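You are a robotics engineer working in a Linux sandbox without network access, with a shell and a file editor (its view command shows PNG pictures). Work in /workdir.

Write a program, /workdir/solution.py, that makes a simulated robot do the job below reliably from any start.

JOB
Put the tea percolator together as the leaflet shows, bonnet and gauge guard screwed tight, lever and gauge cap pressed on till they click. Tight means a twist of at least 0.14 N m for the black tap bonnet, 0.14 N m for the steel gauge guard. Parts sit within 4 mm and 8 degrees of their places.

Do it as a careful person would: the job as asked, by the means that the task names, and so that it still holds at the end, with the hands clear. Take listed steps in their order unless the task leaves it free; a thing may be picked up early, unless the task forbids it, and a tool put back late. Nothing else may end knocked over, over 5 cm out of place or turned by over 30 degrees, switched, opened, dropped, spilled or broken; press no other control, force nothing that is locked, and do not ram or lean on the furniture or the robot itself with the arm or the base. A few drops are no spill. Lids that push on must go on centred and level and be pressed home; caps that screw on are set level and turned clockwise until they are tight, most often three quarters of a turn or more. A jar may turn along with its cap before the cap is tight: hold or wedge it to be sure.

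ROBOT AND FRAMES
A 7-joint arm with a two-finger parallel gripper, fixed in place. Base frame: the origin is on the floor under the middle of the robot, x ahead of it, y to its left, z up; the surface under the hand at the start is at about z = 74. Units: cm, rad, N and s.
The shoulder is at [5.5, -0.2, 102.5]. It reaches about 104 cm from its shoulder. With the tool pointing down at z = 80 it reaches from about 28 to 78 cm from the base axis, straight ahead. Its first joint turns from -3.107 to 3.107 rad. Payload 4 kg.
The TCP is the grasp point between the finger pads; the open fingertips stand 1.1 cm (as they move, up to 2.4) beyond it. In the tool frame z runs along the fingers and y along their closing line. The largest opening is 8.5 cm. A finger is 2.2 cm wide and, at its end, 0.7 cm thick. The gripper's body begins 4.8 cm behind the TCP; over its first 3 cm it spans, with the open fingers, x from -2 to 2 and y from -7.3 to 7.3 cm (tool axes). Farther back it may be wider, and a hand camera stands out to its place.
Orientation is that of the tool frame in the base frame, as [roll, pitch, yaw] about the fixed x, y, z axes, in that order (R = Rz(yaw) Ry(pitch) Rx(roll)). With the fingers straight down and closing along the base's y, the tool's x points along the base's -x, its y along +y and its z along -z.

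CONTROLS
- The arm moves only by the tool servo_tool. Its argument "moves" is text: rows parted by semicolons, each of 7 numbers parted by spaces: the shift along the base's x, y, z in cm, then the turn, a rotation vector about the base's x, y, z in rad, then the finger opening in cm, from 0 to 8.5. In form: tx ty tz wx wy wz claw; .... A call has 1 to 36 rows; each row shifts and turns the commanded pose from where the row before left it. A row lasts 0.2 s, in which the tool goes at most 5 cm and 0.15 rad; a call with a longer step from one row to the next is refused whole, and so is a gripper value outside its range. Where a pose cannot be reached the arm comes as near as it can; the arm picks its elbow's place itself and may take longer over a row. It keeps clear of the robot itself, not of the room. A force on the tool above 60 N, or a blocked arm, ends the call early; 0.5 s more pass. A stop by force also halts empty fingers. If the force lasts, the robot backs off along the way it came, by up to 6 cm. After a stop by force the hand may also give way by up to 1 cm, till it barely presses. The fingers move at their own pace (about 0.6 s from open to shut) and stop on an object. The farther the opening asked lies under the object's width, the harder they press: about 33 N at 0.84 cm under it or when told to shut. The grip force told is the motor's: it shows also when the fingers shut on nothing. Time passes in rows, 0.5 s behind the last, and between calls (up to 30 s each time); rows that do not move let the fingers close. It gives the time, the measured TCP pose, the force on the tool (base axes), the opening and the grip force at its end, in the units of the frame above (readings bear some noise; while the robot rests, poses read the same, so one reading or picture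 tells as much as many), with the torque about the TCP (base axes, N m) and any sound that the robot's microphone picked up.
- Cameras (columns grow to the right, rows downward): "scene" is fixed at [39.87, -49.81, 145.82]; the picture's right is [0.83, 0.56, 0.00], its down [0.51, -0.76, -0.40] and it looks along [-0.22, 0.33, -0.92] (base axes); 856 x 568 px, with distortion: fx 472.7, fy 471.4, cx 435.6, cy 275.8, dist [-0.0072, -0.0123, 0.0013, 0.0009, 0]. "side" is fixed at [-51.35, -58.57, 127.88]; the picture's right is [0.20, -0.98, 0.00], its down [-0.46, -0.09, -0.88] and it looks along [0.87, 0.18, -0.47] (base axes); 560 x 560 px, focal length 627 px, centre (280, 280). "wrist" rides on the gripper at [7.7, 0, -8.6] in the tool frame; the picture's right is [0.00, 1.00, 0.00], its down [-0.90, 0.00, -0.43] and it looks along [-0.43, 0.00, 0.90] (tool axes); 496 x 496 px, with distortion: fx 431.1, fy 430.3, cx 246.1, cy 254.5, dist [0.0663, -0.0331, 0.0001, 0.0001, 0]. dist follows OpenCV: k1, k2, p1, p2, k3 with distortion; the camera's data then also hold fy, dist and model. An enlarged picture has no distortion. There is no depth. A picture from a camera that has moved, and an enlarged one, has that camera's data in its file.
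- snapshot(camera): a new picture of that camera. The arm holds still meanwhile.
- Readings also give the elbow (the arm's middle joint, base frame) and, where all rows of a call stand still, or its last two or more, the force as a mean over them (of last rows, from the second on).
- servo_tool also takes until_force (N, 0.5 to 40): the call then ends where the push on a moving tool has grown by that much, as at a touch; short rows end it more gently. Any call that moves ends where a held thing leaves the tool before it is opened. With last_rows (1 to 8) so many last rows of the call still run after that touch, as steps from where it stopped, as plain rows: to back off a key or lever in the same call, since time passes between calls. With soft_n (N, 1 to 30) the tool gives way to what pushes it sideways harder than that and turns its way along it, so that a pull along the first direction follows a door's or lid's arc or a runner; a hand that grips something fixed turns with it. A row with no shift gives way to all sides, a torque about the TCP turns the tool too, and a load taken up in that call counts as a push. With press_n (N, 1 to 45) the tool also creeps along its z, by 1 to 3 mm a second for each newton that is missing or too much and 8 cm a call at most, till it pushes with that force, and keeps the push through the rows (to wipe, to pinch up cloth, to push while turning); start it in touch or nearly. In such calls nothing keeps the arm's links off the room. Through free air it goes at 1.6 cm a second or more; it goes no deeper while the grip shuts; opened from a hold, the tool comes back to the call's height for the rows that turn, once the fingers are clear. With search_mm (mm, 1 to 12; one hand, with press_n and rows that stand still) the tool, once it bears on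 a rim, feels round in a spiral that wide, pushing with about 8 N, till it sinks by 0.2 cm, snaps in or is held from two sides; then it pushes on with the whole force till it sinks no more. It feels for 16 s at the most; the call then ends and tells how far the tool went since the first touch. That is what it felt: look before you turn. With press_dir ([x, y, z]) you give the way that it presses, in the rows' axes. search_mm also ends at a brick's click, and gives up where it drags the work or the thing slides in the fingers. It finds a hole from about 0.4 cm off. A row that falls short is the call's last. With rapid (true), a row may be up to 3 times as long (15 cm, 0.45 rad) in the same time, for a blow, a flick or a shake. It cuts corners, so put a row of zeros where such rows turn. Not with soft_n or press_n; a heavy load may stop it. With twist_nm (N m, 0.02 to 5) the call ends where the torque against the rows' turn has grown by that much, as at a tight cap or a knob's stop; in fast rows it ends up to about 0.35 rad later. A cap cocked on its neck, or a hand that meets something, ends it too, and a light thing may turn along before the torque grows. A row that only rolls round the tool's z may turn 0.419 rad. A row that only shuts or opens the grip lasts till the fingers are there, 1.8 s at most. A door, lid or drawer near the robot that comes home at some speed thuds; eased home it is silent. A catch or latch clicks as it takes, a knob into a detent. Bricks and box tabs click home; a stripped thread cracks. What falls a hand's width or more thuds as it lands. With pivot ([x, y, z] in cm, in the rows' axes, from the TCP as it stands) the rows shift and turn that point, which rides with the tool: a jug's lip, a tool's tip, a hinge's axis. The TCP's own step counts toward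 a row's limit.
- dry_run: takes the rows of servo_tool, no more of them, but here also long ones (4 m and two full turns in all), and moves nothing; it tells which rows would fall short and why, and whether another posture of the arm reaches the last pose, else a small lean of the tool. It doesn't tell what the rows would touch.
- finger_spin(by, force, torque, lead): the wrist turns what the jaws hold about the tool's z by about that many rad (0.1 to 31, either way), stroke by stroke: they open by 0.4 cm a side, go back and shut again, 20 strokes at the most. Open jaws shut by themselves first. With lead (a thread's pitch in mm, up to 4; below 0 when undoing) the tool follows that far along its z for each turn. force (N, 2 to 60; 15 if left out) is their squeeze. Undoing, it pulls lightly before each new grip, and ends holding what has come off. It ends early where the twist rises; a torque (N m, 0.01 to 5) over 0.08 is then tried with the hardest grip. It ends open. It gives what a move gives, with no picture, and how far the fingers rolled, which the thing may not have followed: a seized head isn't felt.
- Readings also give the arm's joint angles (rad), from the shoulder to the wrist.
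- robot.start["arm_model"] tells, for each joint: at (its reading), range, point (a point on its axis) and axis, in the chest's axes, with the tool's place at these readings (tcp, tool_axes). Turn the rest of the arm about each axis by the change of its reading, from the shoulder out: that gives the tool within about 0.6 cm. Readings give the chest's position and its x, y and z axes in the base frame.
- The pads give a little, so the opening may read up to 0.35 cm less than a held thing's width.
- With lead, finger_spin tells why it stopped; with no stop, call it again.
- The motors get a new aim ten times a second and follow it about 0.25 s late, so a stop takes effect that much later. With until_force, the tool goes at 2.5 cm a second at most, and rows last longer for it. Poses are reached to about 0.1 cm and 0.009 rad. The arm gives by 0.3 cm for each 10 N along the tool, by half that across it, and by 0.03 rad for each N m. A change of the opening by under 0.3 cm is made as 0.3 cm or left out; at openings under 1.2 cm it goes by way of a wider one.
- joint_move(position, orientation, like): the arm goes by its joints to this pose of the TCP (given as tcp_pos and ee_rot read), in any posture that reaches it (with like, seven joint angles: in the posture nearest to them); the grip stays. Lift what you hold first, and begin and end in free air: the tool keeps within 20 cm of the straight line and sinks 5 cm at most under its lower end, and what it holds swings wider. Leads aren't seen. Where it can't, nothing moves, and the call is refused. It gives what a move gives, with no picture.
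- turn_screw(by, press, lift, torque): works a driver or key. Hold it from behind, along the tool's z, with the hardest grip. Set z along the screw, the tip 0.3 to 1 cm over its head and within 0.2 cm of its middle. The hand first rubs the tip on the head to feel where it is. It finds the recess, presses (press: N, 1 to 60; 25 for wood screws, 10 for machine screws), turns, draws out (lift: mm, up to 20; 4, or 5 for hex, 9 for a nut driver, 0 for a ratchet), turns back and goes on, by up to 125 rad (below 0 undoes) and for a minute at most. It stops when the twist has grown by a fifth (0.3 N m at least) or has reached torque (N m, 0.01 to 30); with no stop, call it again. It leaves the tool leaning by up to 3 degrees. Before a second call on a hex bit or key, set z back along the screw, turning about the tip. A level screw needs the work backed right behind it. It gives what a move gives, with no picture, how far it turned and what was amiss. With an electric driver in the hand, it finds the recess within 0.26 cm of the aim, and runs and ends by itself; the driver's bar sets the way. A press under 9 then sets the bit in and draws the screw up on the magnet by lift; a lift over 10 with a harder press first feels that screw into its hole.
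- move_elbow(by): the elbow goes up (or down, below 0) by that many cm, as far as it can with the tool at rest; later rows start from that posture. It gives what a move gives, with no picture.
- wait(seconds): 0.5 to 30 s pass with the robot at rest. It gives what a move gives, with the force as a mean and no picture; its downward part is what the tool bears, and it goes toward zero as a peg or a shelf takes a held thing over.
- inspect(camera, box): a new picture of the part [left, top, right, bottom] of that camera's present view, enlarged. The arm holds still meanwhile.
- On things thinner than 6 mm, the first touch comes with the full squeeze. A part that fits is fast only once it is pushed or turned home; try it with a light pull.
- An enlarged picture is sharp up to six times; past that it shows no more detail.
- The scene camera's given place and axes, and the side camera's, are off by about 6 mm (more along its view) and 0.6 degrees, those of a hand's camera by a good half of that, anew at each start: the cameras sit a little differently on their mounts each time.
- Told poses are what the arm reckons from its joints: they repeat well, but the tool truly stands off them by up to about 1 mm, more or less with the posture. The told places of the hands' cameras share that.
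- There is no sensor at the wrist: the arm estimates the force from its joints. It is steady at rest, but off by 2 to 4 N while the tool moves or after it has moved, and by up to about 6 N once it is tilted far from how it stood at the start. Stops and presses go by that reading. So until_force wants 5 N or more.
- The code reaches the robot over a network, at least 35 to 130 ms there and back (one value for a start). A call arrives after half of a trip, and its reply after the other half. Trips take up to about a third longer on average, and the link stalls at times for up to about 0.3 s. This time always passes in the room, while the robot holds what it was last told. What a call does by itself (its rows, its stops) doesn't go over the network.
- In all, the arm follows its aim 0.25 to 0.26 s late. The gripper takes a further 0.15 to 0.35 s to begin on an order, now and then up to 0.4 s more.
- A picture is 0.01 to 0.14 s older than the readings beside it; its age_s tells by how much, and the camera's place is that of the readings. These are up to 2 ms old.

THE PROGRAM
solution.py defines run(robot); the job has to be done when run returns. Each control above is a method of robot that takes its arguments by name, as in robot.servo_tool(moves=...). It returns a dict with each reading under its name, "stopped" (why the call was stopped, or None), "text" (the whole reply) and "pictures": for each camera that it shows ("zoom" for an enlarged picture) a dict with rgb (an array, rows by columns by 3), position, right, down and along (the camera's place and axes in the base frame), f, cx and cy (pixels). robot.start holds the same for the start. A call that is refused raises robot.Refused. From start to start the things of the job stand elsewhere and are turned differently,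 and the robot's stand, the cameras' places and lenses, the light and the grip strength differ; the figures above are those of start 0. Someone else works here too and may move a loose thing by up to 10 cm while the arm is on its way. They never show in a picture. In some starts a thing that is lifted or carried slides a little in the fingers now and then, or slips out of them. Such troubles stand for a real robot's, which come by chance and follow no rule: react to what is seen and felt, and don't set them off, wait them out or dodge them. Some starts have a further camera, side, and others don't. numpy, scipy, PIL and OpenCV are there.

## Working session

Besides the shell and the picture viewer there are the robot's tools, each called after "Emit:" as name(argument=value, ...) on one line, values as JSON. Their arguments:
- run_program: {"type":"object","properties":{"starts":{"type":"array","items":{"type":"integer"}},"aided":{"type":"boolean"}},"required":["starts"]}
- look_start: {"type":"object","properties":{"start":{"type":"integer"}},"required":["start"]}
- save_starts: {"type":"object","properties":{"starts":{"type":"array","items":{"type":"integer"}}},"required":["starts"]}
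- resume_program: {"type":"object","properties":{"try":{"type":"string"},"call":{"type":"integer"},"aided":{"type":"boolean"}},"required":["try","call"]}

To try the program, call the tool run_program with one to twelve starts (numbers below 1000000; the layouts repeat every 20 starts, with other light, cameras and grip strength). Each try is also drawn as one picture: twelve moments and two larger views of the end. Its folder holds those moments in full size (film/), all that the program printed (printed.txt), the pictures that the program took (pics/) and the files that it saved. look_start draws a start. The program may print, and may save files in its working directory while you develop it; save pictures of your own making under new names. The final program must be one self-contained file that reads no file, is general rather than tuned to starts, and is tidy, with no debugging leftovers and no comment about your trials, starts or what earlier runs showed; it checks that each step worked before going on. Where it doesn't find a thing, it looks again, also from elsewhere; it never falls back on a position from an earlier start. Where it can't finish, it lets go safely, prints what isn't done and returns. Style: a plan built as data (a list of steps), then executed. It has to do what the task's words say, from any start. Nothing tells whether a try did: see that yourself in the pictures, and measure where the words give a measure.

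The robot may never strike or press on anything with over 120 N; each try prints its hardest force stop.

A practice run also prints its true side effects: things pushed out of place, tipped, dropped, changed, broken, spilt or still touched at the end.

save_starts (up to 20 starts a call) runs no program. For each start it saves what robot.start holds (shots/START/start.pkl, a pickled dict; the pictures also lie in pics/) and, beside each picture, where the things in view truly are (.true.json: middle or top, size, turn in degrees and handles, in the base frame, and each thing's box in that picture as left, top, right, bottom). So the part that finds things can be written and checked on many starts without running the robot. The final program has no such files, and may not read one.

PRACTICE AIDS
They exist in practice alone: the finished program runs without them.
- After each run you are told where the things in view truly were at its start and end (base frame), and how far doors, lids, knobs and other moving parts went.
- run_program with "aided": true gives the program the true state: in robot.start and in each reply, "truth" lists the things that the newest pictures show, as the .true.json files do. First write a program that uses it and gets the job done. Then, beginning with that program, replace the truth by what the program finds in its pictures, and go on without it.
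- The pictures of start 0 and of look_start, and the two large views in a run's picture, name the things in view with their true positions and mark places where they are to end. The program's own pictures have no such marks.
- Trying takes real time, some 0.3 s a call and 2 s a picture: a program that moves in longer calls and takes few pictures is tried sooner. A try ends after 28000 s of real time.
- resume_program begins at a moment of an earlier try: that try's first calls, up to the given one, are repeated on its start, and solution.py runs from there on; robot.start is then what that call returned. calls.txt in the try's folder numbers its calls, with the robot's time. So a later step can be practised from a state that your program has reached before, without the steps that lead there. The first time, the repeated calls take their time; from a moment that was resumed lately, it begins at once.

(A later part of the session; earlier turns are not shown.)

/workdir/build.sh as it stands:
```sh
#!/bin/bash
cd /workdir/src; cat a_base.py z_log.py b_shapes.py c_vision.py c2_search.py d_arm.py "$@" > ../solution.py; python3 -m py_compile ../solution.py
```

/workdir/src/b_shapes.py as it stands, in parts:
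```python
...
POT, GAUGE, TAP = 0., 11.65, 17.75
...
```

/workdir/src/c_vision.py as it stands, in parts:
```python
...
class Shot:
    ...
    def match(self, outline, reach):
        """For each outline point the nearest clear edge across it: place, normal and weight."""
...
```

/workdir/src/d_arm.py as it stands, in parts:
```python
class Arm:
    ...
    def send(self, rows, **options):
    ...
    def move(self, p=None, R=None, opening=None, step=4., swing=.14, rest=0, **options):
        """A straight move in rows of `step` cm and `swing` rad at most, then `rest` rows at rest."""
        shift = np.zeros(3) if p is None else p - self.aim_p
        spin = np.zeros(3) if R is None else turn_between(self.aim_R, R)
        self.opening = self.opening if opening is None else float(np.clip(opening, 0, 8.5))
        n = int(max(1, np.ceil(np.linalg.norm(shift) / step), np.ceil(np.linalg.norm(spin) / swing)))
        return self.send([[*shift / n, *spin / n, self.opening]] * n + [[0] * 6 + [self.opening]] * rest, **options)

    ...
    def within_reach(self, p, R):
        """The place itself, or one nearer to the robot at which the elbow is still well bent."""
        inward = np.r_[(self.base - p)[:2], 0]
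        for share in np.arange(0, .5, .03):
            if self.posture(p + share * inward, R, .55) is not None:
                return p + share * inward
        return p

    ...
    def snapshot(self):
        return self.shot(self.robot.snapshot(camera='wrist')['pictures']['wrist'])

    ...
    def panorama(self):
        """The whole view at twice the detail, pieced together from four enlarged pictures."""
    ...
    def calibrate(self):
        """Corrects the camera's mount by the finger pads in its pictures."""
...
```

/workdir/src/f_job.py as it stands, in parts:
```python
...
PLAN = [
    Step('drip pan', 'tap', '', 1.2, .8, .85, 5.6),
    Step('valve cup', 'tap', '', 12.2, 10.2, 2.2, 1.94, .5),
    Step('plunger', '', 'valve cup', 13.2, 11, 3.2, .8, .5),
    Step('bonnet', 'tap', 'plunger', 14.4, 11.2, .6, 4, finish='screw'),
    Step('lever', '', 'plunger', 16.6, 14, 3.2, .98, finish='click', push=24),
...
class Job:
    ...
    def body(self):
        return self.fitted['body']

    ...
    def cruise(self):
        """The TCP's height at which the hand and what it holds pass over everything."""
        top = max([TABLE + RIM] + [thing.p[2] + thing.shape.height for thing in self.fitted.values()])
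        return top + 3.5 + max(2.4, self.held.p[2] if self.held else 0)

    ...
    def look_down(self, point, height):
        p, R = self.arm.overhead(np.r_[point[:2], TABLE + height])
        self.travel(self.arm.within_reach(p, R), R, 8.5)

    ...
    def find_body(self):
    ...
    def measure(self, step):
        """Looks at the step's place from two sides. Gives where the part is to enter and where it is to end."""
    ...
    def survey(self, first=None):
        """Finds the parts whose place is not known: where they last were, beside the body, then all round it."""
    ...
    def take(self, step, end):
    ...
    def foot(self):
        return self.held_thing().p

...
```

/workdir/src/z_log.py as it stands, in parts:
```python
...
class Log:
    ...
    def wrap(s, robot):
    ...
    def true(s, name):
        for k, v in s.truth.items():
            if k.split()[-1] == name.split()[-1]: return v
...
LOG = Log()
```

Emit:
run_program(starts=[40,41,42,43,44,45,46,47,48,49], aided=true)

```text
start 40: the program ran to its end; ended at 836 s after 474 calls; force stops 0; side effects: none; picture: runs/027_start40/film.png
truly, at the start (base frame, cm): tea percolator middle [30.8, -31.7, 85.2], turned -135.0 degrees; white valve cup middle [28.7, -55.0, 75.9], turned -134.0 degrees; brass plunger middle [9.9, -38.5, 77.2], turned -134.0 degrees; orange gauge seal middle [14.4, -69.5, 75.2], turned -134.0 degrees; clear gauge tube middle [5.7, -42.8, 78.7], turned -134.0 degrees; steel riser stem middle [-1.6, -51.0, 80.8], turned -134.0 degrees; steel tea basket middle [66.9, -15.4, 76.4], turned -135.0 degrees; steel basket cover middle [57.0, -25.3, 75.7], turned -135.0 degrees; percolator lid middle [49.6, -8.0, 76.8], turned -135.0 degrees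; grey drip pan middle [18.0, -51.0, 75.4], turned -134.0 degrees; black tap bonnet middle [23.1, -60.1, 75.8], turned -134.0 degrees; red tap lever middle [18.8, -64.9, 77.5], turned -134.0 degrees; steel gauge guard middle [7.0, -53.0, 78.9], turned -134.0 degrees; blue gauge cap middle [2.4, -57.9, 75.9], turned -134.0 degrees; teal parts tray middle [12.7, -53.6, 75.1], turned -134.0 degrees
truly, at the end (base frame, cm): tea percolator middle [30.8, -31.7, 85.2], turned -135.0 degrees; brass plunger middle [23.1, -24.0, 87.8], turned -119.0 degrees; clear gauge tube middle [27.4, -28.3, 91.1], turned -103.0 degrees; steel riser stem middle [35.7, -36.6, 88.4], turned -104.0 degrees; steel tea basket middle [35.7, -36.7, 91.5], turned -159.0 degrees; steel basket cover middle [35.7, -36.6, 94.2], turned -150.0 degrees; percolator lid middle [35.7, -36.6, 98.1], turned -165.0 degrees; grey drip pan middle [23.2, -23.9, 75.8], turned -135.0 degrees; black tap bonnet middle [23.1, -23.9, 86.6], turned -119.0 degrees; red tap lever middle [23.1, -23.9, 91.1], turned -135.0 degrees; steel gauge guard middle [27.4, -28.3, 89.3], turned -103.0 degrees; blue gauge cap middle [27.4, -28.3, 94.5], turned -104.0 degrees
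real 616 calls 474 basket [-0.25  0.07  0.  ] tilt 0 yaw 0 age 0;

start 41: the program ran to its end; ended at 836 s after 476 calls; force stops 0; side effects: none; picture: runs/027_start41/film.png
truly, at the start (base frame, cm): tea percolator middle [39.5, 9.0, 85.2], turned -90.0 degrees; white valve cup middle [54.5, -9.0, 75.9], turned -90.0 degrees; brass plunger middle [29.5, -10.0, 77.2], turned -90.0 degrees; orange gauge seal middle [54.2, -29.3, 75.2], turned -90.0 degrees; clear gauge tube middle [29.5, -16.0, 78.7], turned -90.0 degrees; steel riser stem middle [29.8, -27.0, 80.8], turned -90.0 degrees; steel tea basket middle [52.5, 44.0, 76.4], turned -90.0 degrees; steel basket cover middle [52.5, 30.0, 75.7], turned -90.0 degrees; percolator lid middle [35.0, 37.0, 76.8], turned -90.0 degrees; grey drip pan middle [44.0, -13.5, 75.4], turned -90.0 degrees; black tap bonnet middle [54.0, -16.5, 75.8], turned -90.0 degrees; red tap lever middle [54.2, -23.0, 77.5], turned -90.0 degrees; steel gauge guard middle [37.5, -22.5, 78.9], turned -90.0 degrees; blue gauge cap middle [37.5, -29.2, 75.9], turned -90.0 degrees; teal parts tray middle [42.0, -19.0, 75.1], turned -90.0 degrees
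truly, at the end (base frame, cm): tea percolator middle [39.4, 9.0, 85.2], turned -90.0 degrees; white valve cup middle [28.5, 9.0, 85.7], turned -75.0 degrees; brass plunger middle [28.5, 9.1, 87.8], turned -46.0 degrees; orange gauge seal middle [34.5, 9.0, 86.0], turned -45.0 degrees; clear gauge tube middle [34.5, 9.0, 91.1], turned -45.0 degrees; steel riser stem middle [46.2, 9.0, 88.4], turned -30.0 degrees; steel tea basket middle [46.1, 9.0, 91.5], turned -120.0 degrees; steel basket cover middle [46.2, 9.0, 94.2], turned -105.0 degrees; percolator lid middle [46.2, 9.1, 98.1], turned -120.0 degrees; grey drip pan middle [28.5, 9.1, 75.8], turned -91.0 degrees; black tap bonnet middle [28.4, 9.0, 86.6], turned -14.0 degrees; red tap lever middle [28.4, 9.0, 91.1], turned -89.0 degrees; steel gauge guard middle [34.5, 9.0, 89.3], turned -45.0 degrees; blue gauge cap middle [34.5, 9.0, 94.5], turned -30.0 degrees
real 627 calls 476

start 42: the program ran to its end; ended at 925 s after 555 calls; force stops 0; side effects: none; picture: runs/027_start42/film.png
truly, at the start (base frame, cm): tea percolator middle [38.6, -40.4, 85.2], turned -132.0 degrees; white valve cup middle [35.7, -62.6, 75.9], turned -135.0 degrees; brass plunger middle [17.3, -45.6, 77.2], turned -135.0 degrees; orange gauge seal middle [21.2, -76.7, 75.2], turned -135.0 degrees; clear gauge tube middle [13.1, -49.8, 78.7], turned -135.0 degrees; steel riser stem middle [5.5, -57.8, 80.8], turned -135.0 degrees; steel tea basket middle [75.6, -20.9, 76.4], turned 51.0 degrees; steel basket cover middle [65.1, -32.1, 75.7], turned 25.0 degrees; percolator lid middle [56.7, -14.2, 76.8], turned -134.0 degrees; grey drip pan middle [25.1, -58.3, 75.4], turned -135.0 degrees;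 black tap bonnet middle [30.1, -67.5, 75.8], turned -135.0 degrees; red tap lever middle [25.6, -72.3, 77.5], turned -135.0 degrees; steel gauge guard middle [14.2, -60.1, 78.9], turned -135.0 degrees; blue gauge cap middle [9.4, -64.8, 75.9], turned -135.0 degrees; teal parts tray middle [19.8, -60.8, 75.1], turned -135.0 degrees
truly, at the end (base frame, cm): tea percolator middle [38.6, -40.3, 85.2], turned -133.0 degrees; white valve cup middle [30.5, -33.0, 85.7], turned -135.0 degrees; brass plunger middle [30.5, -33.0, 87.8], turned -121.0 degrees; orange gauge seal middle [35.0, -37.0, 86.0], turned -121.0 degrees; clear gauge tube middle [35.1, -37.1, 91.1], turned -119.0 degrees; steel riser stem middle [43.7, -44.9, 88.4], turned -105.0 degrees; steel tea basket middle [43.7, -44.9, 91.5], turned 25.0 degrees; percolator lid middle [43.7, -45.0, 98.1], turned -164.0 degrees; grey drip pan middle [30.6, -32.7, 75.8], turned -132.0 degrees; black tap bonnet middle [30.5, -32.9, 86.6], turned -105.0 degrees; red tap lever middle [30.5, -32.9, 91.1], turned -131.0 degrees; steel gauge guard middle [35.0, -37.0, 89.3], turned -119.0 degrees; blue gauge cap middle [35.0, -37.0, 94.5], turned -60.0 degrees
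tube it is not where it was # 329
SLID tube [-0.13  0.    0.09] [0.11 0.01 0.  ] 1 # 384
SLID cap [0.01 0.   0.31] [0.08 0.02 0.26] 0 # 409
basket the arm is stopped on its way # 460
DROPPED basket [ 71.7 -19.7  96. ] [] stopped in row 4: the held thing left the tool; the commanded pose is now the measured one # 461
real 666 calls 555

start 43: the program ran to its end; ended at 811 s after 477 calls; force stops 0; side effects: none; picture: runs/027_start43/film.png
truly, at the start (base frame, cm): tea percolator middle [30.7, -39.2, 85.2], turned -135.0 degrees; white valve cup middle [28.6, -62.6, 75.9], turned -135.0 degrees; brass plunger middle [10.3, -45.6, 77.2], turned -135.0 degrees; orange gauge seal middle [14.1, -76.7, 75.2], turned -135.0 degrees; clear gauge tube middle [6.0, -49.9, 78.7], turned -135.0 degrees; steel riser stem middle [-1.6, -57.8, 80.8], turned -135.0 degrees; steel tea basket middle [67.5, -23.5, 76.4], turned -124.0 degrees; steel basket cover middle [54.0, -36.2, 75.7], turned 25.0 degrees; percolator lid middle [47.4, -16.3, 76.8], turned -135.0 degrees; grey drip pan middle [18.0, -58.3, 75.4], turned -135.0 degrees; black tap bonnet middle [23.0, -67.5, 75.8], turned -135.0 degrees; red tap lever middle [18.5, -72.3, 77.5], turned -135.0 degrees; steel gauge guard middle [7.1, -60.1, 78.9], turned -135.0 degrees; blue gauge cap middle [2.3, -64.8, 75.9], turned -135.0 degrees; teal parts tray middle [52.3, -21.2, 74.7], turned -135.0 degrees
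truly, at the end (base frame, cm): tea percolator middle [30.7, -39.2, 85.2], turned -135.0 degrees; white valve cup middle [23.1, -31.5, 85.7], turned -135.0 degrees; brass plunger middle [23.1, -31.4, 87.8], turned -120.0 degrees; orange gauge seal middle [27.3, -35.7, 86.0], turned -121.0 degrees; clear gauge tube middle [27.2, -35.7, 91.1], turned -105.0 degrees; steel riser stem middle [35.6, -44.0, 88.4], turned -105.0 degrees; steel tea basket middle [35.5, -43.9, 91.5], turned -124.0 degrees; steel basket cover middle [35.6, -44.0, 94.2], turned 24.0 degrees; percolator lid middle [35.5, -44.0, 98.1], turned -149.0 degrees; grey drip pan middle [23.0, -31.4, 75.8], turned -134.0 degrees; black tap bonnet middle [23.0, -31.4, 86.6], turned -120.0 degrees; red tap lever middle [23.0, -31.4, 91.1], turned -134.0 degrees; steel gauge guard middle [27.3, -35.8, 89.3], turned -104.0 degrees; blue gauge cap middle [27.3, -35.8, 94.5], turned -120.0 degrees
real 563 calls 477

start 44: the program ran to its end; ended at 836 s after 498 calls; force stops 0; side effects: none; picture: runs/027_start44/film.png
truly, at the start (base frame, cm): tea percolator middle [34.4, -42.7, 85.2], turned -133.0 degrees; white valve cup middle [32.2, -66.1, 75.9], turned -135.0 degrees; brass plunger middle [13.8, -49.1, 77.2], turned -135.0 degrees; orange gauge seal middle [17.6, -80.3, 75.2], turned -135.0 degrees; clear gauge tube middle [9.5, -53.4, 78.7], turned -135.0 degrees; steel riser stem middle [2.0, -61.4, 80.8], turned -135.0 degrees; steel tea basket middle [70.7, -22.4, 76.4], turned 85.0 degrees; steel basket cover middle [61.9, -35.5, 75.7], turned -129.0 degrees; percolator lid middle [52.7, -19.0, 76.8], turned -129.0 degrees; grey drip pan middle [21.6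, -61.9, 75.4], turned -135.0 degrees; black tap bonnet middle [26.5, -71.1, 75.8], turned -135.0 degrees; red tap lever middle [22.1, -75.8, 77.5], turned -135.0 degrees; steel gauge guard middle [10.6, -63.6, 78.9], turned -135.0 degrees; blue gauge cap middle [5.9, -68.4, 75.9], turned -135.0 degrees; teal parts tray middle [58.2, -23.4, 74.7], turned -129.0 degrees
truly, at the end (base frame, cm): tea percolator middle [34.4, -42.7, 85.2], turned -134.0 degrees; brass plunger middle [26.5, -35.1, 87.8], turned -120.0 degrees; clear gauge tube middle [31.0, -39.4, 91.1], turned -120.0 degrees; steel riser stem middle [39.2, -47.3, 88.4], turned -105.0 degrees; steel tea basket middle [39.1, -47.3, 91.5], turned 69.0 degrees; steel basket cover middle [39.2, -47.3, 94.2], turned -145.0 degrees; percolator lid middle [39.3, -47.4, 98.1], turned -144.0 degrees; grey drip pan middle [26.6, -34.9, 75.8], turned -133.0 degrees; black tap bonnet middle [26.5, -35.1, 86.6], turned -120.0 degrees; red tap lever middle [26.5, -35.1, 91.1], turned -133.0 degrees; steel gauge guard middle [30.9, -39.3, 89.3], turned -119.0 degrees; blue gauge cap middle [30.9, -39.3, 94.5], turned -105.0 degrees
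SLID lever [ 0.14 -0.   -0.25] [ 0.03 -0.06 -0.02] 0 # 213
SLID lever [-0.13  0.    0.24] [-0.1  -0.1   0.26] 1 # 223
SLID tube [-0.15  0.    0.06] [ 0.04  0.06 -0.05] 0 # 352
real 605 calls 498

start 45: the program ran to its end; ended at 838 s after 504 calls; force stops 0; side effects: none; picture: runs/027_start45/film.png
truly, at the start (base frame, cm): tea percolator middle [39.5, -1.0, 85.2], turned -90.0 degrees; white valve cup middle [54.9, -18.9, 75.9], turned -90.0 degrees; brass plunger middle [29.9, -19.8, 77.2], turned -90.0 degrees; orange gauge seal middle [54.5, -39.2, 75.2], turned -90.0 degrees; clear gauge tube middle [29.9, -25.8, 78.7], turned -90.0 degrees; steel riser stem middle [30.2, -36.8, 80.8], turned -90.0 degrees; steel tea basket middle [53.0, 33.9, 76.4], turned -90.0 degrees; steel basket cover middle [53.8, 21.4, 75.7], turned -143.0 degrees; percolator lid middle [35.5, 26.9, 76.8], turned -90.0 degrees; grey drip pan middle [44.4, -23.3, 75.4], turned -90.0 degrees; black tap bonnet middle [54.4, -26.4, 75.8], turned -90.0 degrees; red tap lever middle [54.6, -32.9, 77.5], turned -90.0 degrees; steel gauge guard middle [37.9, -32.3, 78.9], turned -90.0 degrees; blue gauge cap middle [37.8, -39.0, 75.9], turned -90.0 degrees; teal parts tray middle [42.4, -28.8, 75.1], turned -90.0 degrees; striped towel middle [58.4, -58.1, 75.5], its own corners [[71.4, -54.6, 74.1], [46.3, -47.9, 74.1], [46.6, -68.6, 74.1], [71.8, -67.3, 74.4]], 34% lying open
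truly, at the end (base frame, cm): tea percolator middle [39.3, -1.0, 85.2], turned -90.0 degrees; brass plunger middle [28.4, -0.9, 87.8], turned -61.0 degrees; clear gauge tube middle [34.5, -1.0, 91.1], turned -45.0 degrees; steel riser stem middle [46.3, -1.0, 88.4], turned -45.0 degrees; steel tea basket middle [46.3, -1.0, 91.5], turned -119.0 degrees; steel basket cover middle [46.4, -1.0, 94.2], turned -158.0 degrees; percolator lid middle [46.3, -1.0, 98.1], turned -135.0 degrees; grey drip pan middle [28.4, -0.9, 75.8], turned -91.0 degrees; black tap bonnet middle [28.4, -0.9, 86.6], turned -15.0 degrees; red tap lever middle [28.4, -0.9, 91.1], turned -89.0 degrees; steel gauge guard middle [34.5, -1.0, 89.3], turned -44.0 degrees; blue gauge cap middle [34.5, -1.0, 94.5], turned -45.0 degrees
drip pan it is not in the fingers # 53
DROPPED drip pan [ 44.3 -27.5  77.7] []  # 54
real 638 calls 504 cover [-0.35 -0.    0.  ] tilt 0 yaw 0 age 0;

start 46: the program ran to its end; ended at 882 s after 487 calls; force stops 0; side effects: none; picture: runs/027_start46/film.png
truly, at the start (base frame, cm): tea percolator middle [39.5, -1.0, 85.2], turned -90.0 degrees; white valve cup middle [54.5, -19.0, 75.9], turned -90.0 degrees; brass plunger middle [29.5, -20.0, 77.2], turned -90.0 degrees; orange gauge seal middle [54.2, -39.3, 75.2], turned -90.0 degrees; clear gauge tube middle [29.5, -26.0, 78.7], turned -90.0 degrees; steel riser stem middle [29.8, -37.0, 80.8], turned -90.0 degrees; steel tea basket middle [52.8, 33.4, 76.4], turned -90.0 degrees; steel basket cover middle [54.1, 21.1, 75.7], turned -150.0 degrees; percolator lid middle [35.3, 26.2, 76.8], turned -90.0 degrees; grey drip pan middle [44.0, -23.5, 75.4], turned -90.0 degrees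; black tap bonnet middle [54.0, -26.5, 75.8], turned -90.0 degrees; red tap lever middle [54.2, -33.0, 77.5], turned -90.0 degrees; steel gauge guard middle [37.5, -32.5, 78.9], turned -90.0 degrees; blue gauge cap middle [37.5, -39.2, 75.9], turned -90.0 degrees; teal parts tray middle [42.0, -29.0, 75.1], turned -90.0 degrees
truly, at the end (base frame, cm): tea percolator middle [39.4, -1.0, 85.2], turned -90.0 degrees; brass plunger middle [28.4, -0.9, 87.8], turned -60.0 degrees; clear gauge tube middle [34.5, -1.0, 91.1], turned -45.0 degrees; steel riser stem middle [46.1, -1.0, 88.4], turned -30.0 degrees; steel tea basket middle [46.0, -1.0, 91.5], turned -98.0 degrees; steel basket cover middle [46.0, -1.0, 94.2], turned -165.0 degrees; percolator lid middle [46.3, -1.0, 98.1], turned -120.0 degrees; grey drip pan middle [28.5, -0.9, 75.8], turned -90.0 degrees; black tap bonnet middle [28.4, -0.9, 86.6], turned -76.0 degrees; red tap lever middle [28.4, -0.9, 91.1], turned -89.0 degrees; steel gauge guard middle [34.5, -0.9, 89.3], turned -59.0 degrees; blue gauge cap middle [34.5, -0.9, 94.5], turned -75.0 degrees
SLID guard [-0.58  0.    0.04] [-0.06  0.02  0.01] 1 # 274
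real 637 calls 487

start 47: the program ran to its end; ended at 819 s after 476 calls; force stops 0; side effects: none; picture: runs/027_start47/film.png
truly, at the start (base frame, cm): tea percolator middle [29.0, -37.6, 85.2], turned -138.0 degrees; white valve cup middle [25.1, -59.0, 75.9], turned -135.0 degrees; brass plunger middle [6.7, -42.1, 77.2], turned -135.0 degrees; orange gauge seal middle [10.6, -73.2, 75.2], turned -135.0 degrees; clear gauge tube middle [2.5, -46.3, 78.7], turned -135.0 degrees; steel riser stem middle [-5.1, -54.3, 80.8], turned -135.0 degrees; steel tea basket middle [62.2, -19.1, 76.4], turned -134.0 degrees; steel basket cover middle [52.4, -29.1, 75.7], turned -134.0 degrees; percolator lid middle [44.8, -11.9, 76.8], turned -134.0 degrees; grey drip pan middle [14.5, -54.8, 75.4], turned -135.0 degrees; black tap bonnet middle [19.5, -64.0, 75.8], turned -135.0 degrees; red tap lever middle [15.0, -68.7, 77.5], turned -135.0 degrees; steel gauge guard middle [3.6, -56.6, 78.9], turned -135.0 degrees; blue gauge cap middle [-1.2, -61.3, 75.9], turned -135.0 degrees; teal parts tray middle [49.8, -16.8, 74.7], turned -134.0 degrees
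truly, at the end (base frame, cm): tea percolator middle [28.9, -37.7, 85.2], turned -138.0 degrees; white valve cup middle [21.6, -29.6, 85.7], turned -135.0 degrees; brass plunger middle [21.6, -29.5, 87.8], turned -99.0 degrees; orange gauge seal middle [25.7, -34.1, 86.0], turned -120.0 degrees; clear gauge tube middle [25.7, -34.2, 91.1], turned -105.0 degrees; steel riser stem middle [33.5, -42.8, 88.4], turned -105.0 degrees; steel tea basket middle [33.5, -42.7, 91.5], turned -165.0 degrees; steel basket cover middle [33.5, -42.8, 94.2], turned -165.0 degrees; percolator lid middle [33.6, -42.7, 98.1], turned -179.0 degrees; grey drip pan middle [21.7, -29.5, 75.8], turned -138.0 degrees; black tap bonnet middle [21.6, -29.5, 86.6], turned -135.0 degrees; red tap lever middle [21.6, -29.5, 91.1], turned -137.0 degrees; steel gauge guard middle [25.7, -34.1, 89.3], turned -105.0 degrees; blue gauge cap middle [25.7, -34.1, 94.5], turned -135.0 degrees
SLID tube [-0.18  0.    0.02] [ 0.01  0.13 -0.05] 1 # 336
real 607 calls 476

start 48: the program ran to its end; ended at 833 s after 494 calls; force stops 0; side effects: none; picture: runs/027_start48/film.png
truly, at the start (base frame, cm): tea percolator middle [27.2, -35.7, 85.2], turned -135.0 degrees; white valve cup middle [25.6, -58.6, 75.9], turned -135.0 degrees; brass plunger middle [7.1, -41.8, 77.2], turned -135.0 degrees; orange gauge seal middle [11.1, -72.9, 75.2], turned -135.0 degrees; clear gauge tube middle [2.9, -46.0, 78.7], turned -135.0 degrees; steel riser stem middle [-4.6, -54.1, 80.8], turned -135.0 degrees; steel tea basket middle [60.1, -18.2, 76.4], turned 157.0 degrees; steel basket cover middle [51.3, -30.0, 75.7], turned -135.0 degrees; percolator lid middle [43.8, -12.7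, 76.8], turned -135.0 degrees; grey drip pan middle [15.0, -54.4, 75.4], turned -135.0 degrees; black tap bonnet middle [20.0, -63.6, 75.8], turned -135.0 degrees; red tap lever middle [15.6, -68.4, 77.5], turned -135.0 degrees; steel gauge guard middle [4.0, -56.3, 78.9], turned -135.0 degrees; blue gauge cap middle [-0.7, -61.0, 75.9], turned -135.0 degrees; teal parts tray middle [9.7, -56.9, 75.1], turned -135.0 degrees
truly, at the end (base frame, cm): tea percolator middle [27.2, -35.7, 85.2], turned -135.0 degrees; white valve cup middle [19.5, -28.0, 85.7], turned -129.0 degrees; brass plunger middle [19.5, -28.0, 87.8], turned -120.0 degrees; orange gauge seal middle [23.8, -32.2, 86.0], turned -120.0 degrees; clear gauge tube middle [23.8, -32.2, 91.1], turned -104.0 degrees; steel riser stem middle [32.1, -40.5, 88.4], turned -104.0 degrees; steel tea basket middle [32.0, -40.4, 91.5], turned 127.0 degrees; steel basket cover middle [32.1, -40.5, 94.2], turned -150.0 degrees; percolator lid middle [32.1, -40.5, 98.1], turned -165.0 degrees; grey drip pan middle [19.5, -27.9, 75.8], turned -135.0 degrees; black tap bonnet middle [19.5, -27.9, 86.6], turned -120.0 degrees; red tap lever middle [19.5, -27.9, 91.1], turned -134.0 degrees; steel gauge guard middle [23.8, -32.2, 89.3], turned -105.0 degrees; blue gauge cap middle [23.8, -32.2, 94.5], turned -105.0 degrees
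SLID guard [-0.04 -0.    0.29] [-0.06 -0.02  0.32] 0 # 278
real 620 calls 494

start 49: the program ran to its end; ended at 811 s after 479 calls; force stops 0; side effects: none; picture: runs/027_start49/film.png
truly, at the start (base frame, cm): tea percolator middle [30.7, -32.1, 85.2], turned -135.0 degrees; white valve cup middle [28.8, -55.2, 75.9], turned -132.0 degrees; brass plunger middle [9.4, -39.4, 77.2], turned -132.0 degrees; orange gauge seal middle [15.1, -70.2, 75.2], turned -132.0 degrees; clear gauge tube middle [5.4, -43.8, 78.7], turned -132.0 degrees; steel riser stem middle [-1.7, -52.3, 80.8], turned -132.0 degrees; steel tea basket middle [68.1, -13.0, 76.4], turned -84.0 degrees; steel basket cover middle [57.1, -25.4, 75.7], turned -135.0 degrees; percolator lid middle [49.8, -8.0, 76.8], turned -135.0 degrees; grey drip pan middle [17.9, -51.6, 75.4], turned -132.0 degrees; black tap bonnet middle [23.4, -60.5, 75.8], turned -132.0 degrees; red tap lever middle [19.2, -65.5, 77.5], turned -132.0 degrees; steel gauge guard middle [7.1, -54.0, 78.9], turned -132.0 degrees; blue gauge cap middle [2.6, -59.0, 75.9], turned -132.0 degrees; teal parts tray middle [54.7, -13.0, 74.7], turned -135.0 degrees
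truly, at the end (base frame, cm): tea percolator middle [30.7, -32.0, 85.2], turned -135.0 degrees; white valve cup middle [23.0, -24.2, 85.7], turned -134.0 degrees; brass plunger middle [23.1, -24.2, 87.8], turned -113.0 degrees; orange gauge seal middle [27.3, -28.7, 86.0], turned -115.0 degrees; clear gauge tube middle [27.2, -28.7, 91.1], turned -102.0 degrees; steel riser stem middle [35.4, -36.9, 88.4], turned -102.0 degrees; steel tea basket middle [35.4, -37.0, 91.5], turned -129.0 degrees; steel basket cover middle [35.5, -37.0, 94.2], turned -151.0 degrees; percolator lid middle [35.6, -37.0, 98.1], turned -165.0 degrees; grey drip pan middle [23.0, -24.3, 75.8], turned -135.0 degrees; black tap bonnet middle [23.0, -24.2, 86.6], turned -161.0 degrees; red tap lever middle [23.0, -24.2, 91.1], turned -135.0 degrees; steel gauge guard middle [27.3, -28.6, 89.3], turned -102.0 degrees; blue gauge cap middle [27.3, -28.6, 94.5], turned -118.0 degrees
real 615 calls 479 lid [-0.25  0.07  0.  ] tilt 0 yaw 0 age 0;
```

```bash
cd /workdir/runs; awk '/^STEP stem 0/,/^STEP lid/' 027_start45/log.txt | grep -E "^(bias|in hand|touch|examine|choose)" | cut -c1-175 | sed 's/  */ /g'; echo; awk '/^STEP basket 0/,/^STEP basket 1/' 027_start42/log.txt | tail -42 | grep -vE "^(neighbour)" | cut -c1-200 | sed 's/  */ /g' | sed -n 1,30p | grep -vE "^ #4(4|5[0-5])"; grep -E "^MOVED" 027_start4[25]/log.txt | cut -c1-150
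```

```text
bias stem [-0.073 -0.03 -0.001] [-0.073 -0.03 -0.001] mean [46.168 -1.072 82.901] [46.168 -1.072 82.901] true [46.079 -1. ]
choose stem 1.19 0.799 [ 0. 0. 13.2] -45.0 -0.0 0.0
examine stem [ 30.146 -36.767 74.398] [-0.165 -0.236 -0.002] -0.0 0.743 1.0 err [-0.05 0.03 -0. ] tilt 0
examine stem [ 30.148 -36.813 74.457] [ 0.002 -0.046 0.059] -0.0 0.791 1.0 err [-0.05 -0.01 0.06] tilt 0
in hand stem [ 0.017 0.001 -0.082] -0.198 0.834 true offset [ 0.027 0.036 -0.021] 1 w 0.96 42.7
touch stem [0.1 0.019 8.008] 8.0
examine stem [46.242 -1.065 82.004] [0.074 0.006 0.004] 45.0 0.829 1.0 err [-0.06 -0.07 0. ] tilt 0
bias basket [-0.056 0.008 0.003] [-0.056 0.008 0.003] mean [46.296 -1.073 82.005] [46.296 -1.073 82.005] true [46.169 -1. ]
choose basket 1.195 0.799 [0. 0. 4.389] 30.0 0.0 0.0
examine basket [52.961 33.921 74.377] [ 0.084 0.109 -0.023] 0.0 0.665 1.0 err [-0.04 0.02 -0.02] tilt 0
examine basket [53.032 33.963 74.213] [ 0.071 0.042 -0.164] 0.0 0.799 1.0 err [ 0.03 0.06 -0.19] tilt 0
in hand basket [0.015 0.001 0.152] -0.956 0.833 true offset [0.08 0.025 0.017] 0 w 1.71 31.4
touch basket [ 0.022 -0.023 15.507] 15.5
examine basket [46.288 -1.026 89.479] [-0.008 0.047 -0.021] -30.0 0.795 1.0 err [-0.01 -0.03 -0.02] tilt 0
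bias cover [-0.017 -0.002 0.001] [-0.017 -0.002 0.001] mean [46.292 -1.071 82.011] [46.292 -1.071 82.011] true [46.175 -1. ]
choose cover 1.192 0.799 [0. 0. 3.276] 15.0 0.0 0.0
examine cover [53.839 21.426 74.406] [0.22 0.087 0.006] 0.0 0.731 1.0 err [0.04 0.03 0.01] tilt 0
examine cover [53.845 21.431 74.408] [0.006 0.005 0.003] -0.0 0.675 1.0 err [0.04 0.03 0.01] tilt 0
in hand cover [-0.13 -0. 0.036] -2.532 0.665 true offset [-0.017 -0.055 -0.005] 0 w 2.15 42.3
touch cover [ 0.004 -0.058 18.925] 18.9
examine cover [46.334 -1.037 92.905] [0.043 0.034 0.005] -15.0 0.675 1.0 err [-0.07 -0.04 0.01] tilt 0

STEP basket 0 real 555.224
guide stem [ 43.607 -44.792 82.005] [ 0.066 0.061 -0.002] 0.489 1.0
guide stem [ 43.599 -44.928 82.004] [ 0.059 -0.076 -0.003] 0.664 1.0
bias basket [-0.053 0.043 0.001] [-0.053 0.043 0.001] mean [ 43.603 -44.86 82.004] [ 43.603 -44.86 82.004] true [ 43.696 -45.052]
choose basket 1.198 0.758 [-0.02 0.005 4.544] -15.0 -45.0 10.0
examine basket [ 75.616 -20.923 74.399] [ 0.256 0.107 -0.001] -0.0 0.608 1.0 err [ 0.02 -0.02 -0. ] tilt 0
 #456 servo 8 {'until_force': 10} [ 75.55 -20.92 78.88] err [-0.05 -0. -0.06] [-0.001 0.001 0.004] F [-0.1, 1.8, -0.5] M [-0.17, 0.08, -0.03] w 3.35 0.0 q7 0.07 t 770.3
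examine basket [ 75.537 -20.904 74.139] [-0.078 0.019 -0.26 ] -0.0 0.773 1.0 err [-0.06 -0. -0.26] tilt 0
 #458 servo 5 [ 75.58 -20.94 78.96] err [-0.02 -0.02 0.02] [-0.001 0.001 0.004] F [-0.1, 1.7, -0.2] M [-0.13, 0.1, -0.01] w 1.69 30.6 q7 0.07 t 772.8 | None ['mean force: [-0.13, 1.67, -0.29]']
 #459 servo 2 [ 75.61 -20.9 81.95] err [0.01 0.02 0.01] [-0.001 0.001 0.004] F [0.3, -0.8, 0.1] M [0.26, 0.18, 0.14] w 1.69 30.9 q7 0.07 t 774.0
 #460 servo 6 [ 71.72 -19.73 95.97] err [ 2.37 -0.71 -8.53] [-0.002 -0.001 0.004] F [0.8, 2.2, -0.5] M [-0.11, 0.22, 0.1] w 0.79 0.0 q7 0.06 t 775.7 | stopped in row 4: the held thing left the to
TROUBLE the arm is stopped on its way
 #461 servo 4 [ 71.74 -19.73 95.96] err [ 0.02 0. -0.01] [0.001 0.002 0. ] F [0.7, 2.1, -0.4] M [-0.12, 0.18, 0.01] w 0.79 0.0 q7 0.06 t 777.1 | None ['mean force: [0.65, 2.05, -0.48]']
 #462 servo 4 [ 71.74 -19.73 95.97] err [0.02 0. 0. ] [0.001 0.002 0. ] F [0.8, 2.1, -0.6] M [-0.13, 0.2, 0.02] w 3.38 0.0 q7 0.06 t 779.0 | None ['mean force: [0.66, 2.11, -0.5]']
 #463 servo 2 [ 71.75 -19.71 100.05] err [0.01 0.02 0.08] [0. 0. 0.] F [-0.3, 1.2, -1.1] M [0.04, 0.04, -0.11] w 3.38 0.0 q7 0.06 t 780.0
scene guess [array([ 43.7, -45.5, 74. ])]
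 #465 servo 1 [ 71.75 -19.65 102.46] err [-0. 0.06 0.06] [0. 0. 0.] F [-0.8, 1.1, 0.9] M [-0.01, -0.02, 0.06] w 3.38 0.1 q7 0.05 t 781.4
 #466 servo 14 [ 36.58 -38.08 109.16] err [-0.01 0.01 -0.02] [ 0.004 -0.003 -0.001] F [-0.1, 1.4, -2.3] M [-0.17, 0.12, 0.02] w 8.53 0.0 q7 0.07 t 784.8
body 0.819 0.562 0.344 0.701 [ 43.487 -44.809 73.995] 137.76
 #468 servo 16 [ 76.05 -21.42 107.21] err [0.05 0.08 0.03] [0.001 0.001 0.002] F [-1.1, 0.1, -0.6] M [-0.03, -0.15, 0.04] w 8.53 0.0 q7 0.04 t 789.2
 #473 servo 3 [ 65.46 -18.31 107.24] err [-0.01 -0. 0.06] [-0.001 -0.008 0.002] F [1.6, 1.5, -2.1] M [-0.18, 0.15, 0.01] w 8.53 0.1 q7 0.04 t 791.5
found basket 0.707 [ 72.724 -19.997 74.4 ] err [-0.28 -0.1 0. ] tilt 0
STEP basket 1 real 588.323
027_start45/log.txt:MOVED grey drip pan [44.4, -23.3, 75.4] -90.0 0 #50 -> [38.7, -22.8, 75.8] -86.0 5 #51
027_start45/log.txt:MOVED grey drip pan [38.7, -22.8, 75.8] -86.0 5 #52 -> [41.5, -22.9, 75.4] -86.0 0 #53
027_start45/log.txt:MOVED grey drip pan [41.6, -22.9, 75.4] -86.0 0 #54 -> [40.1, -22.8, 75.4] -89.0 0 #55
027_start45/log.txt:MOVED grey drip pan [28.5, -0.9, 75.8] -91.0 0 #182 -> [28.5, -0.6, 75.8] -91.0 0 #183
027_start45/log.txt:MOVED white valve cup [28.5, -0.7, 85.7] -76.0 0 #188 -> [28.4, -1.0, 85.7] -75.0 0 #189
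027_start45/log.txt:MOVED brass plunger [28.4, -0.7, 87.8] -61.0 0 #188 -> [28.4, -1.0, 87.8] -60.0 0 #189
027_start45/log.txt:MOVED grey drip pan [28.5, -0.7, 75.8] -91.0 0 #188 -> [28.4, -1.0, 75.8] -90.0 0 #189
```

```bash
cd /workdir; python3 - <<'E'
import re,glob,collections,pickle,numpy as np
M=collections.defaultdict(list)
for f in sorted(glob.glob('runs/027_start*/log.txt')):
    step=None
    for l in open(f):
        m=re.match(r'STEP (.*) \d real',l)
        if m: step=m[1]
        m=re.match(r'moved\? (\d+) (\S+) \[(.*)\]',l)
        if m: M[step].append((int(m[1]),float(m[2]),max(map(float,m[3].split(',')))))
for k,v in M.items():
    v=np.array(v); print(k,'edges',v[:,0].min(),np.median(v[:,0]),'share',v[:,1].min(),np.median(v[:,1]),'decoy',v[:,2].max())
for d in sorted(glob.glob('runs/02[67]_start*')):
    S=pickle.load(open(d+'/shots.pkl','rb')); T={k.split()[-1]:v for k,v in S[-1]['truth'].items()}
    c=np.array(T['percolator'][0][:2]); tap=np.mean([T[k][0][:2] for k in ('bonnet','lever','plunger')],0); g=np.mean([T[k][0][:2] for k in ('guard','cap','tube')],0)
    a=np.radians(T['percolator'][1]+270); u=np.array([np.cos(a),np.sin(a)]); u2=(tap-c)/np.linalg.norm(tap-c); u=(u+u2)/2; u/=np.linalg.norm(u); R=np.array([u,[-u[1],u[0]]])
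    axis=np.mean([c-6.75*u,tap-17.75*u,g-11.65*u],0)
    print(d[5:],*[f"{k} {np.round(R@(T[k][0][:2]-axis),2)}" for k in ('stem','basket','cover','lid')], 'pan',np.round(R@(T['pan'][0][:2]-tap),2))
E
```

```text
drip pan edges 54.0 62.5 share 0.246 0.578 decoy 0.68
valve cup edges 153.0 155.5 share 0.681 0.773 decoy 0.42
plunger edges 147.0 149.0 share 0.577 0.728 decoy 0.43
bonnet edges 134.0 148.5 share 0.556 0.7055 decoy 0.37
lever edges 114.0 124.0 share 0.623 0.7224999999999999 decoy 0.45
seal edges 131.0 169.0 share 0.719 0.777 decoy 0.41
guard edges 148.0 156.5 share 0.596 0.7755000000000001 decoy 0.4
tube edges 100.0 118.0 share 0.739 0.8425 decoy 0.41
cap edges 94.0 109.0 share 0.701 0.7895000000000001 decoy 0.36
stem edges 172.0 177.0 share 0.658 0.705 decoy 0.35
basket edges 127.0 143.0 share 0.575 0.6255 decoy 0.36
cover edges 46.0 60.5 share 0.402 0.535 decoy 0.36
lid edges 27.0 38.5 share 0.2 0.3035 decoy 0.37
026_start30 stem [-0. -0.] basket [-0. -0.] cover [-0.14 -0.01] lid [-0.07 -0.08] pan [-0.05 -0.05]
026_start31 stem [ 0.08 -0.01] basket [ 0.08 -0.01] cover [0.01 0.06] lid [-0.07 -0.01] pan [-0.05 -0.05]
026_start32 stem [-0.1  -0.03] basket [-0.   -0.03] cover [-0.1   0.07] lid [-0.   -0.03] pan [ 0.  -0.1]
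026_start33 stem [-0.17  0.08] basket [-0.09  0.15] cover [-0.09  0.15] lid [-0.03  0.07] pan [0.03 0.12]
026_start34 stem [-0.08 -0.09] basket [ 0.02 -0.09] cover [ 0.02 -0.09] lid [-0.08 -0.09] pan [-0.  0.]
026_start35 stem [-0.07 -0.06] basket [-0.07 -0.06] cover [-0.07 -0.06] lid [-0.    0.01] pan [-0.17 -0.12]
026_start37 stem [-0.05 -0.  ] basket [0.05 0.  ] cover [-0.05  0.1 ] lid [-0.15 -0.  ] pan [-0.1 -0.1]
026_start38 stem [-0.15  0.11] basket [-0.25  0.11] cover [-0.25  0.11] lid [-0.05  0.11] pan [ 0.03 -0.1 ]
027_start40 stem [-0.13 -0.01] basket [-0.2   0.06] cover [-0.13 -0.01] lid [-0.13 -0.01] pan [-0.05 -0.09]
027_start41 stem [-0.04 -0.01] basket [ 0.06 -0.01] cover [-0.04 -0.01] lid [-0.04 -0.11] pan [-0.07 -0.07]
027_start42 stem [-0.08 -0.1 ] basket [-0.08 -0.1 ] cover [-0.15 -0.02] lid [-0.15 -0.02] pan [ 0.08 -0.24]
027_start43 stem [-0.07 -0.09] basket [ 0.07 -0.09] cover [-0.07 -0.09] lid [-0.   -0.02] pan [0.02 0.02]
027_start44 stem [ 0.14 -0.02] basket [0.21 0.05] cover [ 0.14 -0.02] lid [-0.   -0.01] pan [ 0.07 -0.21]
027_start45 stem [-0.18 -0.02] basket [-0.18 -0.02] cover [-0.28 -0.02] lid [-0.18 -0.02] pan [-0. -0.]
027_start46 stem [0.05 0.  ] basket [0.15 0.  ] cover [0.15 0.  ] lid [-0.15  0.  ] pan [-0.1 -0. ]
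027_start47 stem [-0.07 -0.02] basket [-0.   -0.08] cover [-0.07 -0.02] lid [-0.07 -0.16] pan [-0.07 -0.07]
027_start48 stem [-0.08 -0.06] basket [ 0.06 -0.06] cover [-0.08 -0.06] lid [-0.08 -0.06] pan [ 0.02 -0.02]
027_start49 stem [0.01 0.11] basket [-0.06  0.18] cover [-0.13  0.1 ] lid [-0.2   0.03] pan [-0.05  0.09]
```

```bash
cd /workdir; grep -E "^examine drip" runs/027_start45/log.txt | cut -c1-150; python3 - <<'E'
import re,glob,collections,numpy as np
M=collections.defaultdict(lambda:[[],[],[]])
for f in sorted(glob.glob('runs/02[67]_start*/log.txt')):
    k=0
    for l in open(f):
        if l.startswith('STEP'): k=0
        m=re.match(r'examine (.*?) \[.*?\] \[.*?\] \S+ (\S+) (\S+) err',l)
        if m: M[m[1]][min(k,2)].append(float(m[2])); k+=1
for k,v in M.items(): print(k.ljust(10),*[f"{np.round(sorted(x)[:3],2)} med {np.median(x):.2f} |" for x in v])
E
cat > src/e_drop.py <<'E'


def run(robot):
    robot = LOG.wrap(robot)
    job = Job(robot); arm = job.arm
    arm.calibrate(); job.find_body(); job.measure(PLAN[0]); job.survey()
    job.check_neighbours = lambda: None
    job.missing = lambda: []
    rng = np.random.default_rng(int(abs(robot.start['tcp_pos'][0] * 1000 + job.body.p[0] * 1000)))
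    out = []
    for step in PLAN:
        try:
            end = job.body.p + job.body.R @ ((TAP, GAUGE, POT)[(PLAN.index(step) > 4) + (PLAN.index(step) > 8)], 0, 0)
            goal = job.take(step, end)
            f = rng.uniform(.2, 1.5)
            p0 = arm.p.copy(); top = arm.within_reach(np.r_[p0[:2], job.cruise()], arm.R)
            p = p0 + min(f, 1) * (top - p0)
            arm.move(p)
            if f > 1:
                q = p + (f - 1) * np.r_[(end - p)[:2], 0]; n = int(np.linalg.norm(q - p) / 4) + 1
                arm.send([[*(q - p) / n, 0, 0, 0, arm.opening]] * max(n - 2, 1) + [[*(q - p) / n, 0, 0, 0, step.width + 1]] * 2)
            at = job.foot(); job.held = None
            arm.move(opening=min(step.width + 2, 8.5), rest=12)
            job.look_down(at, 44); arm.panorama(); robot.snapshot(camera='scene')
            t = LOG.true(step.part)
            print(step.part[-6:], 'f %.1f h %.0f' % (f, at[2] - 74), 'went', np.round(np.array(t['centre'][:2]) - at[:2]), 'z %.1f' % (t['centre'][2] - 74), 'tilt', t['tilt'], 'age', LOG.n - t['n'], arm.heard); arm.heard.clear()
        except Trouble as why:
            print(step.part, why); job.held = None; arm.move(opening=min(step.width + 2, 8.5), rest=3)
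E
./build.sh f_job.py e_drop.py
```

```text
examine drip pan [ 44.384 -23.363  74.387] [ 0.073 -0.17  -0.013] -0.516 0.951 1.0 err [-0.02 -0.06 -0.01] tilt 0
examine drip pan [ 44.562 -23.462  74.42 ] [ 0.178 -0.099  0.033] -0.42 0.226 0.109 err [ 5.86 -0.66 -0.38] tilt 5
examine drip pan [ 39.936 -22.728  74.381] [ 0.068 -0.125 -0.019] -0.284 0.918 1.0 err [-0.06 -0.03 -0.02] tilt 0
examine drip pan [ 39.924 -22.771  74.279] [-0.012 -0.043 -0.102] -0.139 0.885 1.0 err [-0.08 -0.07 -0.12] tilt 0
examine drip pan [28.576 -0.991 74.799] [ 0.085  0.004 -0.001] -0.592 0.784 1.0 err [ 0.08  0.01 -0.  ] tilt 0
drip pan   [0.73 0.76 0.85] med 0.92 | [0.23 0.68 0.69] med 0.86 | [0.77 0.78 0.78] med 0.91 |
valve cup  [0.68 0.86 0.88] med 0.94 | [0.91 0.91 0.91] med 0.94 | [0.77 0.8  0.81] med 0.87 |
plunger    [0.55 0.57 0.58] med 0.62 | [0.56 0.58 0.58] med 0.61 | [0.64 0.68 0.68] med 0.71 |
bonnet     [0.74 0.75 0.82] med 0.84 | [0.74 0.75 0.76] med 0.79 | [0.56 0.65 0.65] med 0.71 |
lever      [0.42 0.45 0.46] med 0.53 | [0.48 0.48 0.51] med 0.61 | [0.44 0.46 0.46] med 0.48 |
seal       [0.81 0.81 0.81] med 0.84 | [0.76 0.76 0.78] med 0.81 | [0.33 0.56 0.58] med 0.67 |
guard      [0.66 0.67 0.68] med 0.78 | [0.7  0.73 0.75] med 0.80 | [0.59 0.66 0.67] med 0.74 |
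tube       [0.26 0.6  0.67] med 0.72 | [0.68 0.7  0.7 ] med 0.73 | [0.71 0.74 0.75] med 0.78 |
cap        [0.68 0.69 0.69] med 0.76 | [0.12 0.68 0.7 ] med 0.74 | [0.61 0.64 0.67] med 0.73 |
stem       [0.61 0.63 0.64] med 0.74 | [0.65 0.7  0.71] med 0.78 | [0.63 0.63 0.69] med 0.75 |
basket     [0.6  0.61 0.62] med 0.72 | [0.61 0.74 0.74] med 0.79 | [0.51 0.53 0.66] med 0.75 |
cover      [0.26 0.63 0.63] med 0.73 | [0.63 0.63 0.64] med 0.66 | [0.62 0.64 0.64] med 0.71 |
lid        [0.77 0.79 0.79] med 0.84 | [0.77 0.77 0.8 ] med 0.82 | [0.7  0.73 0.74] med 0.83 |
```

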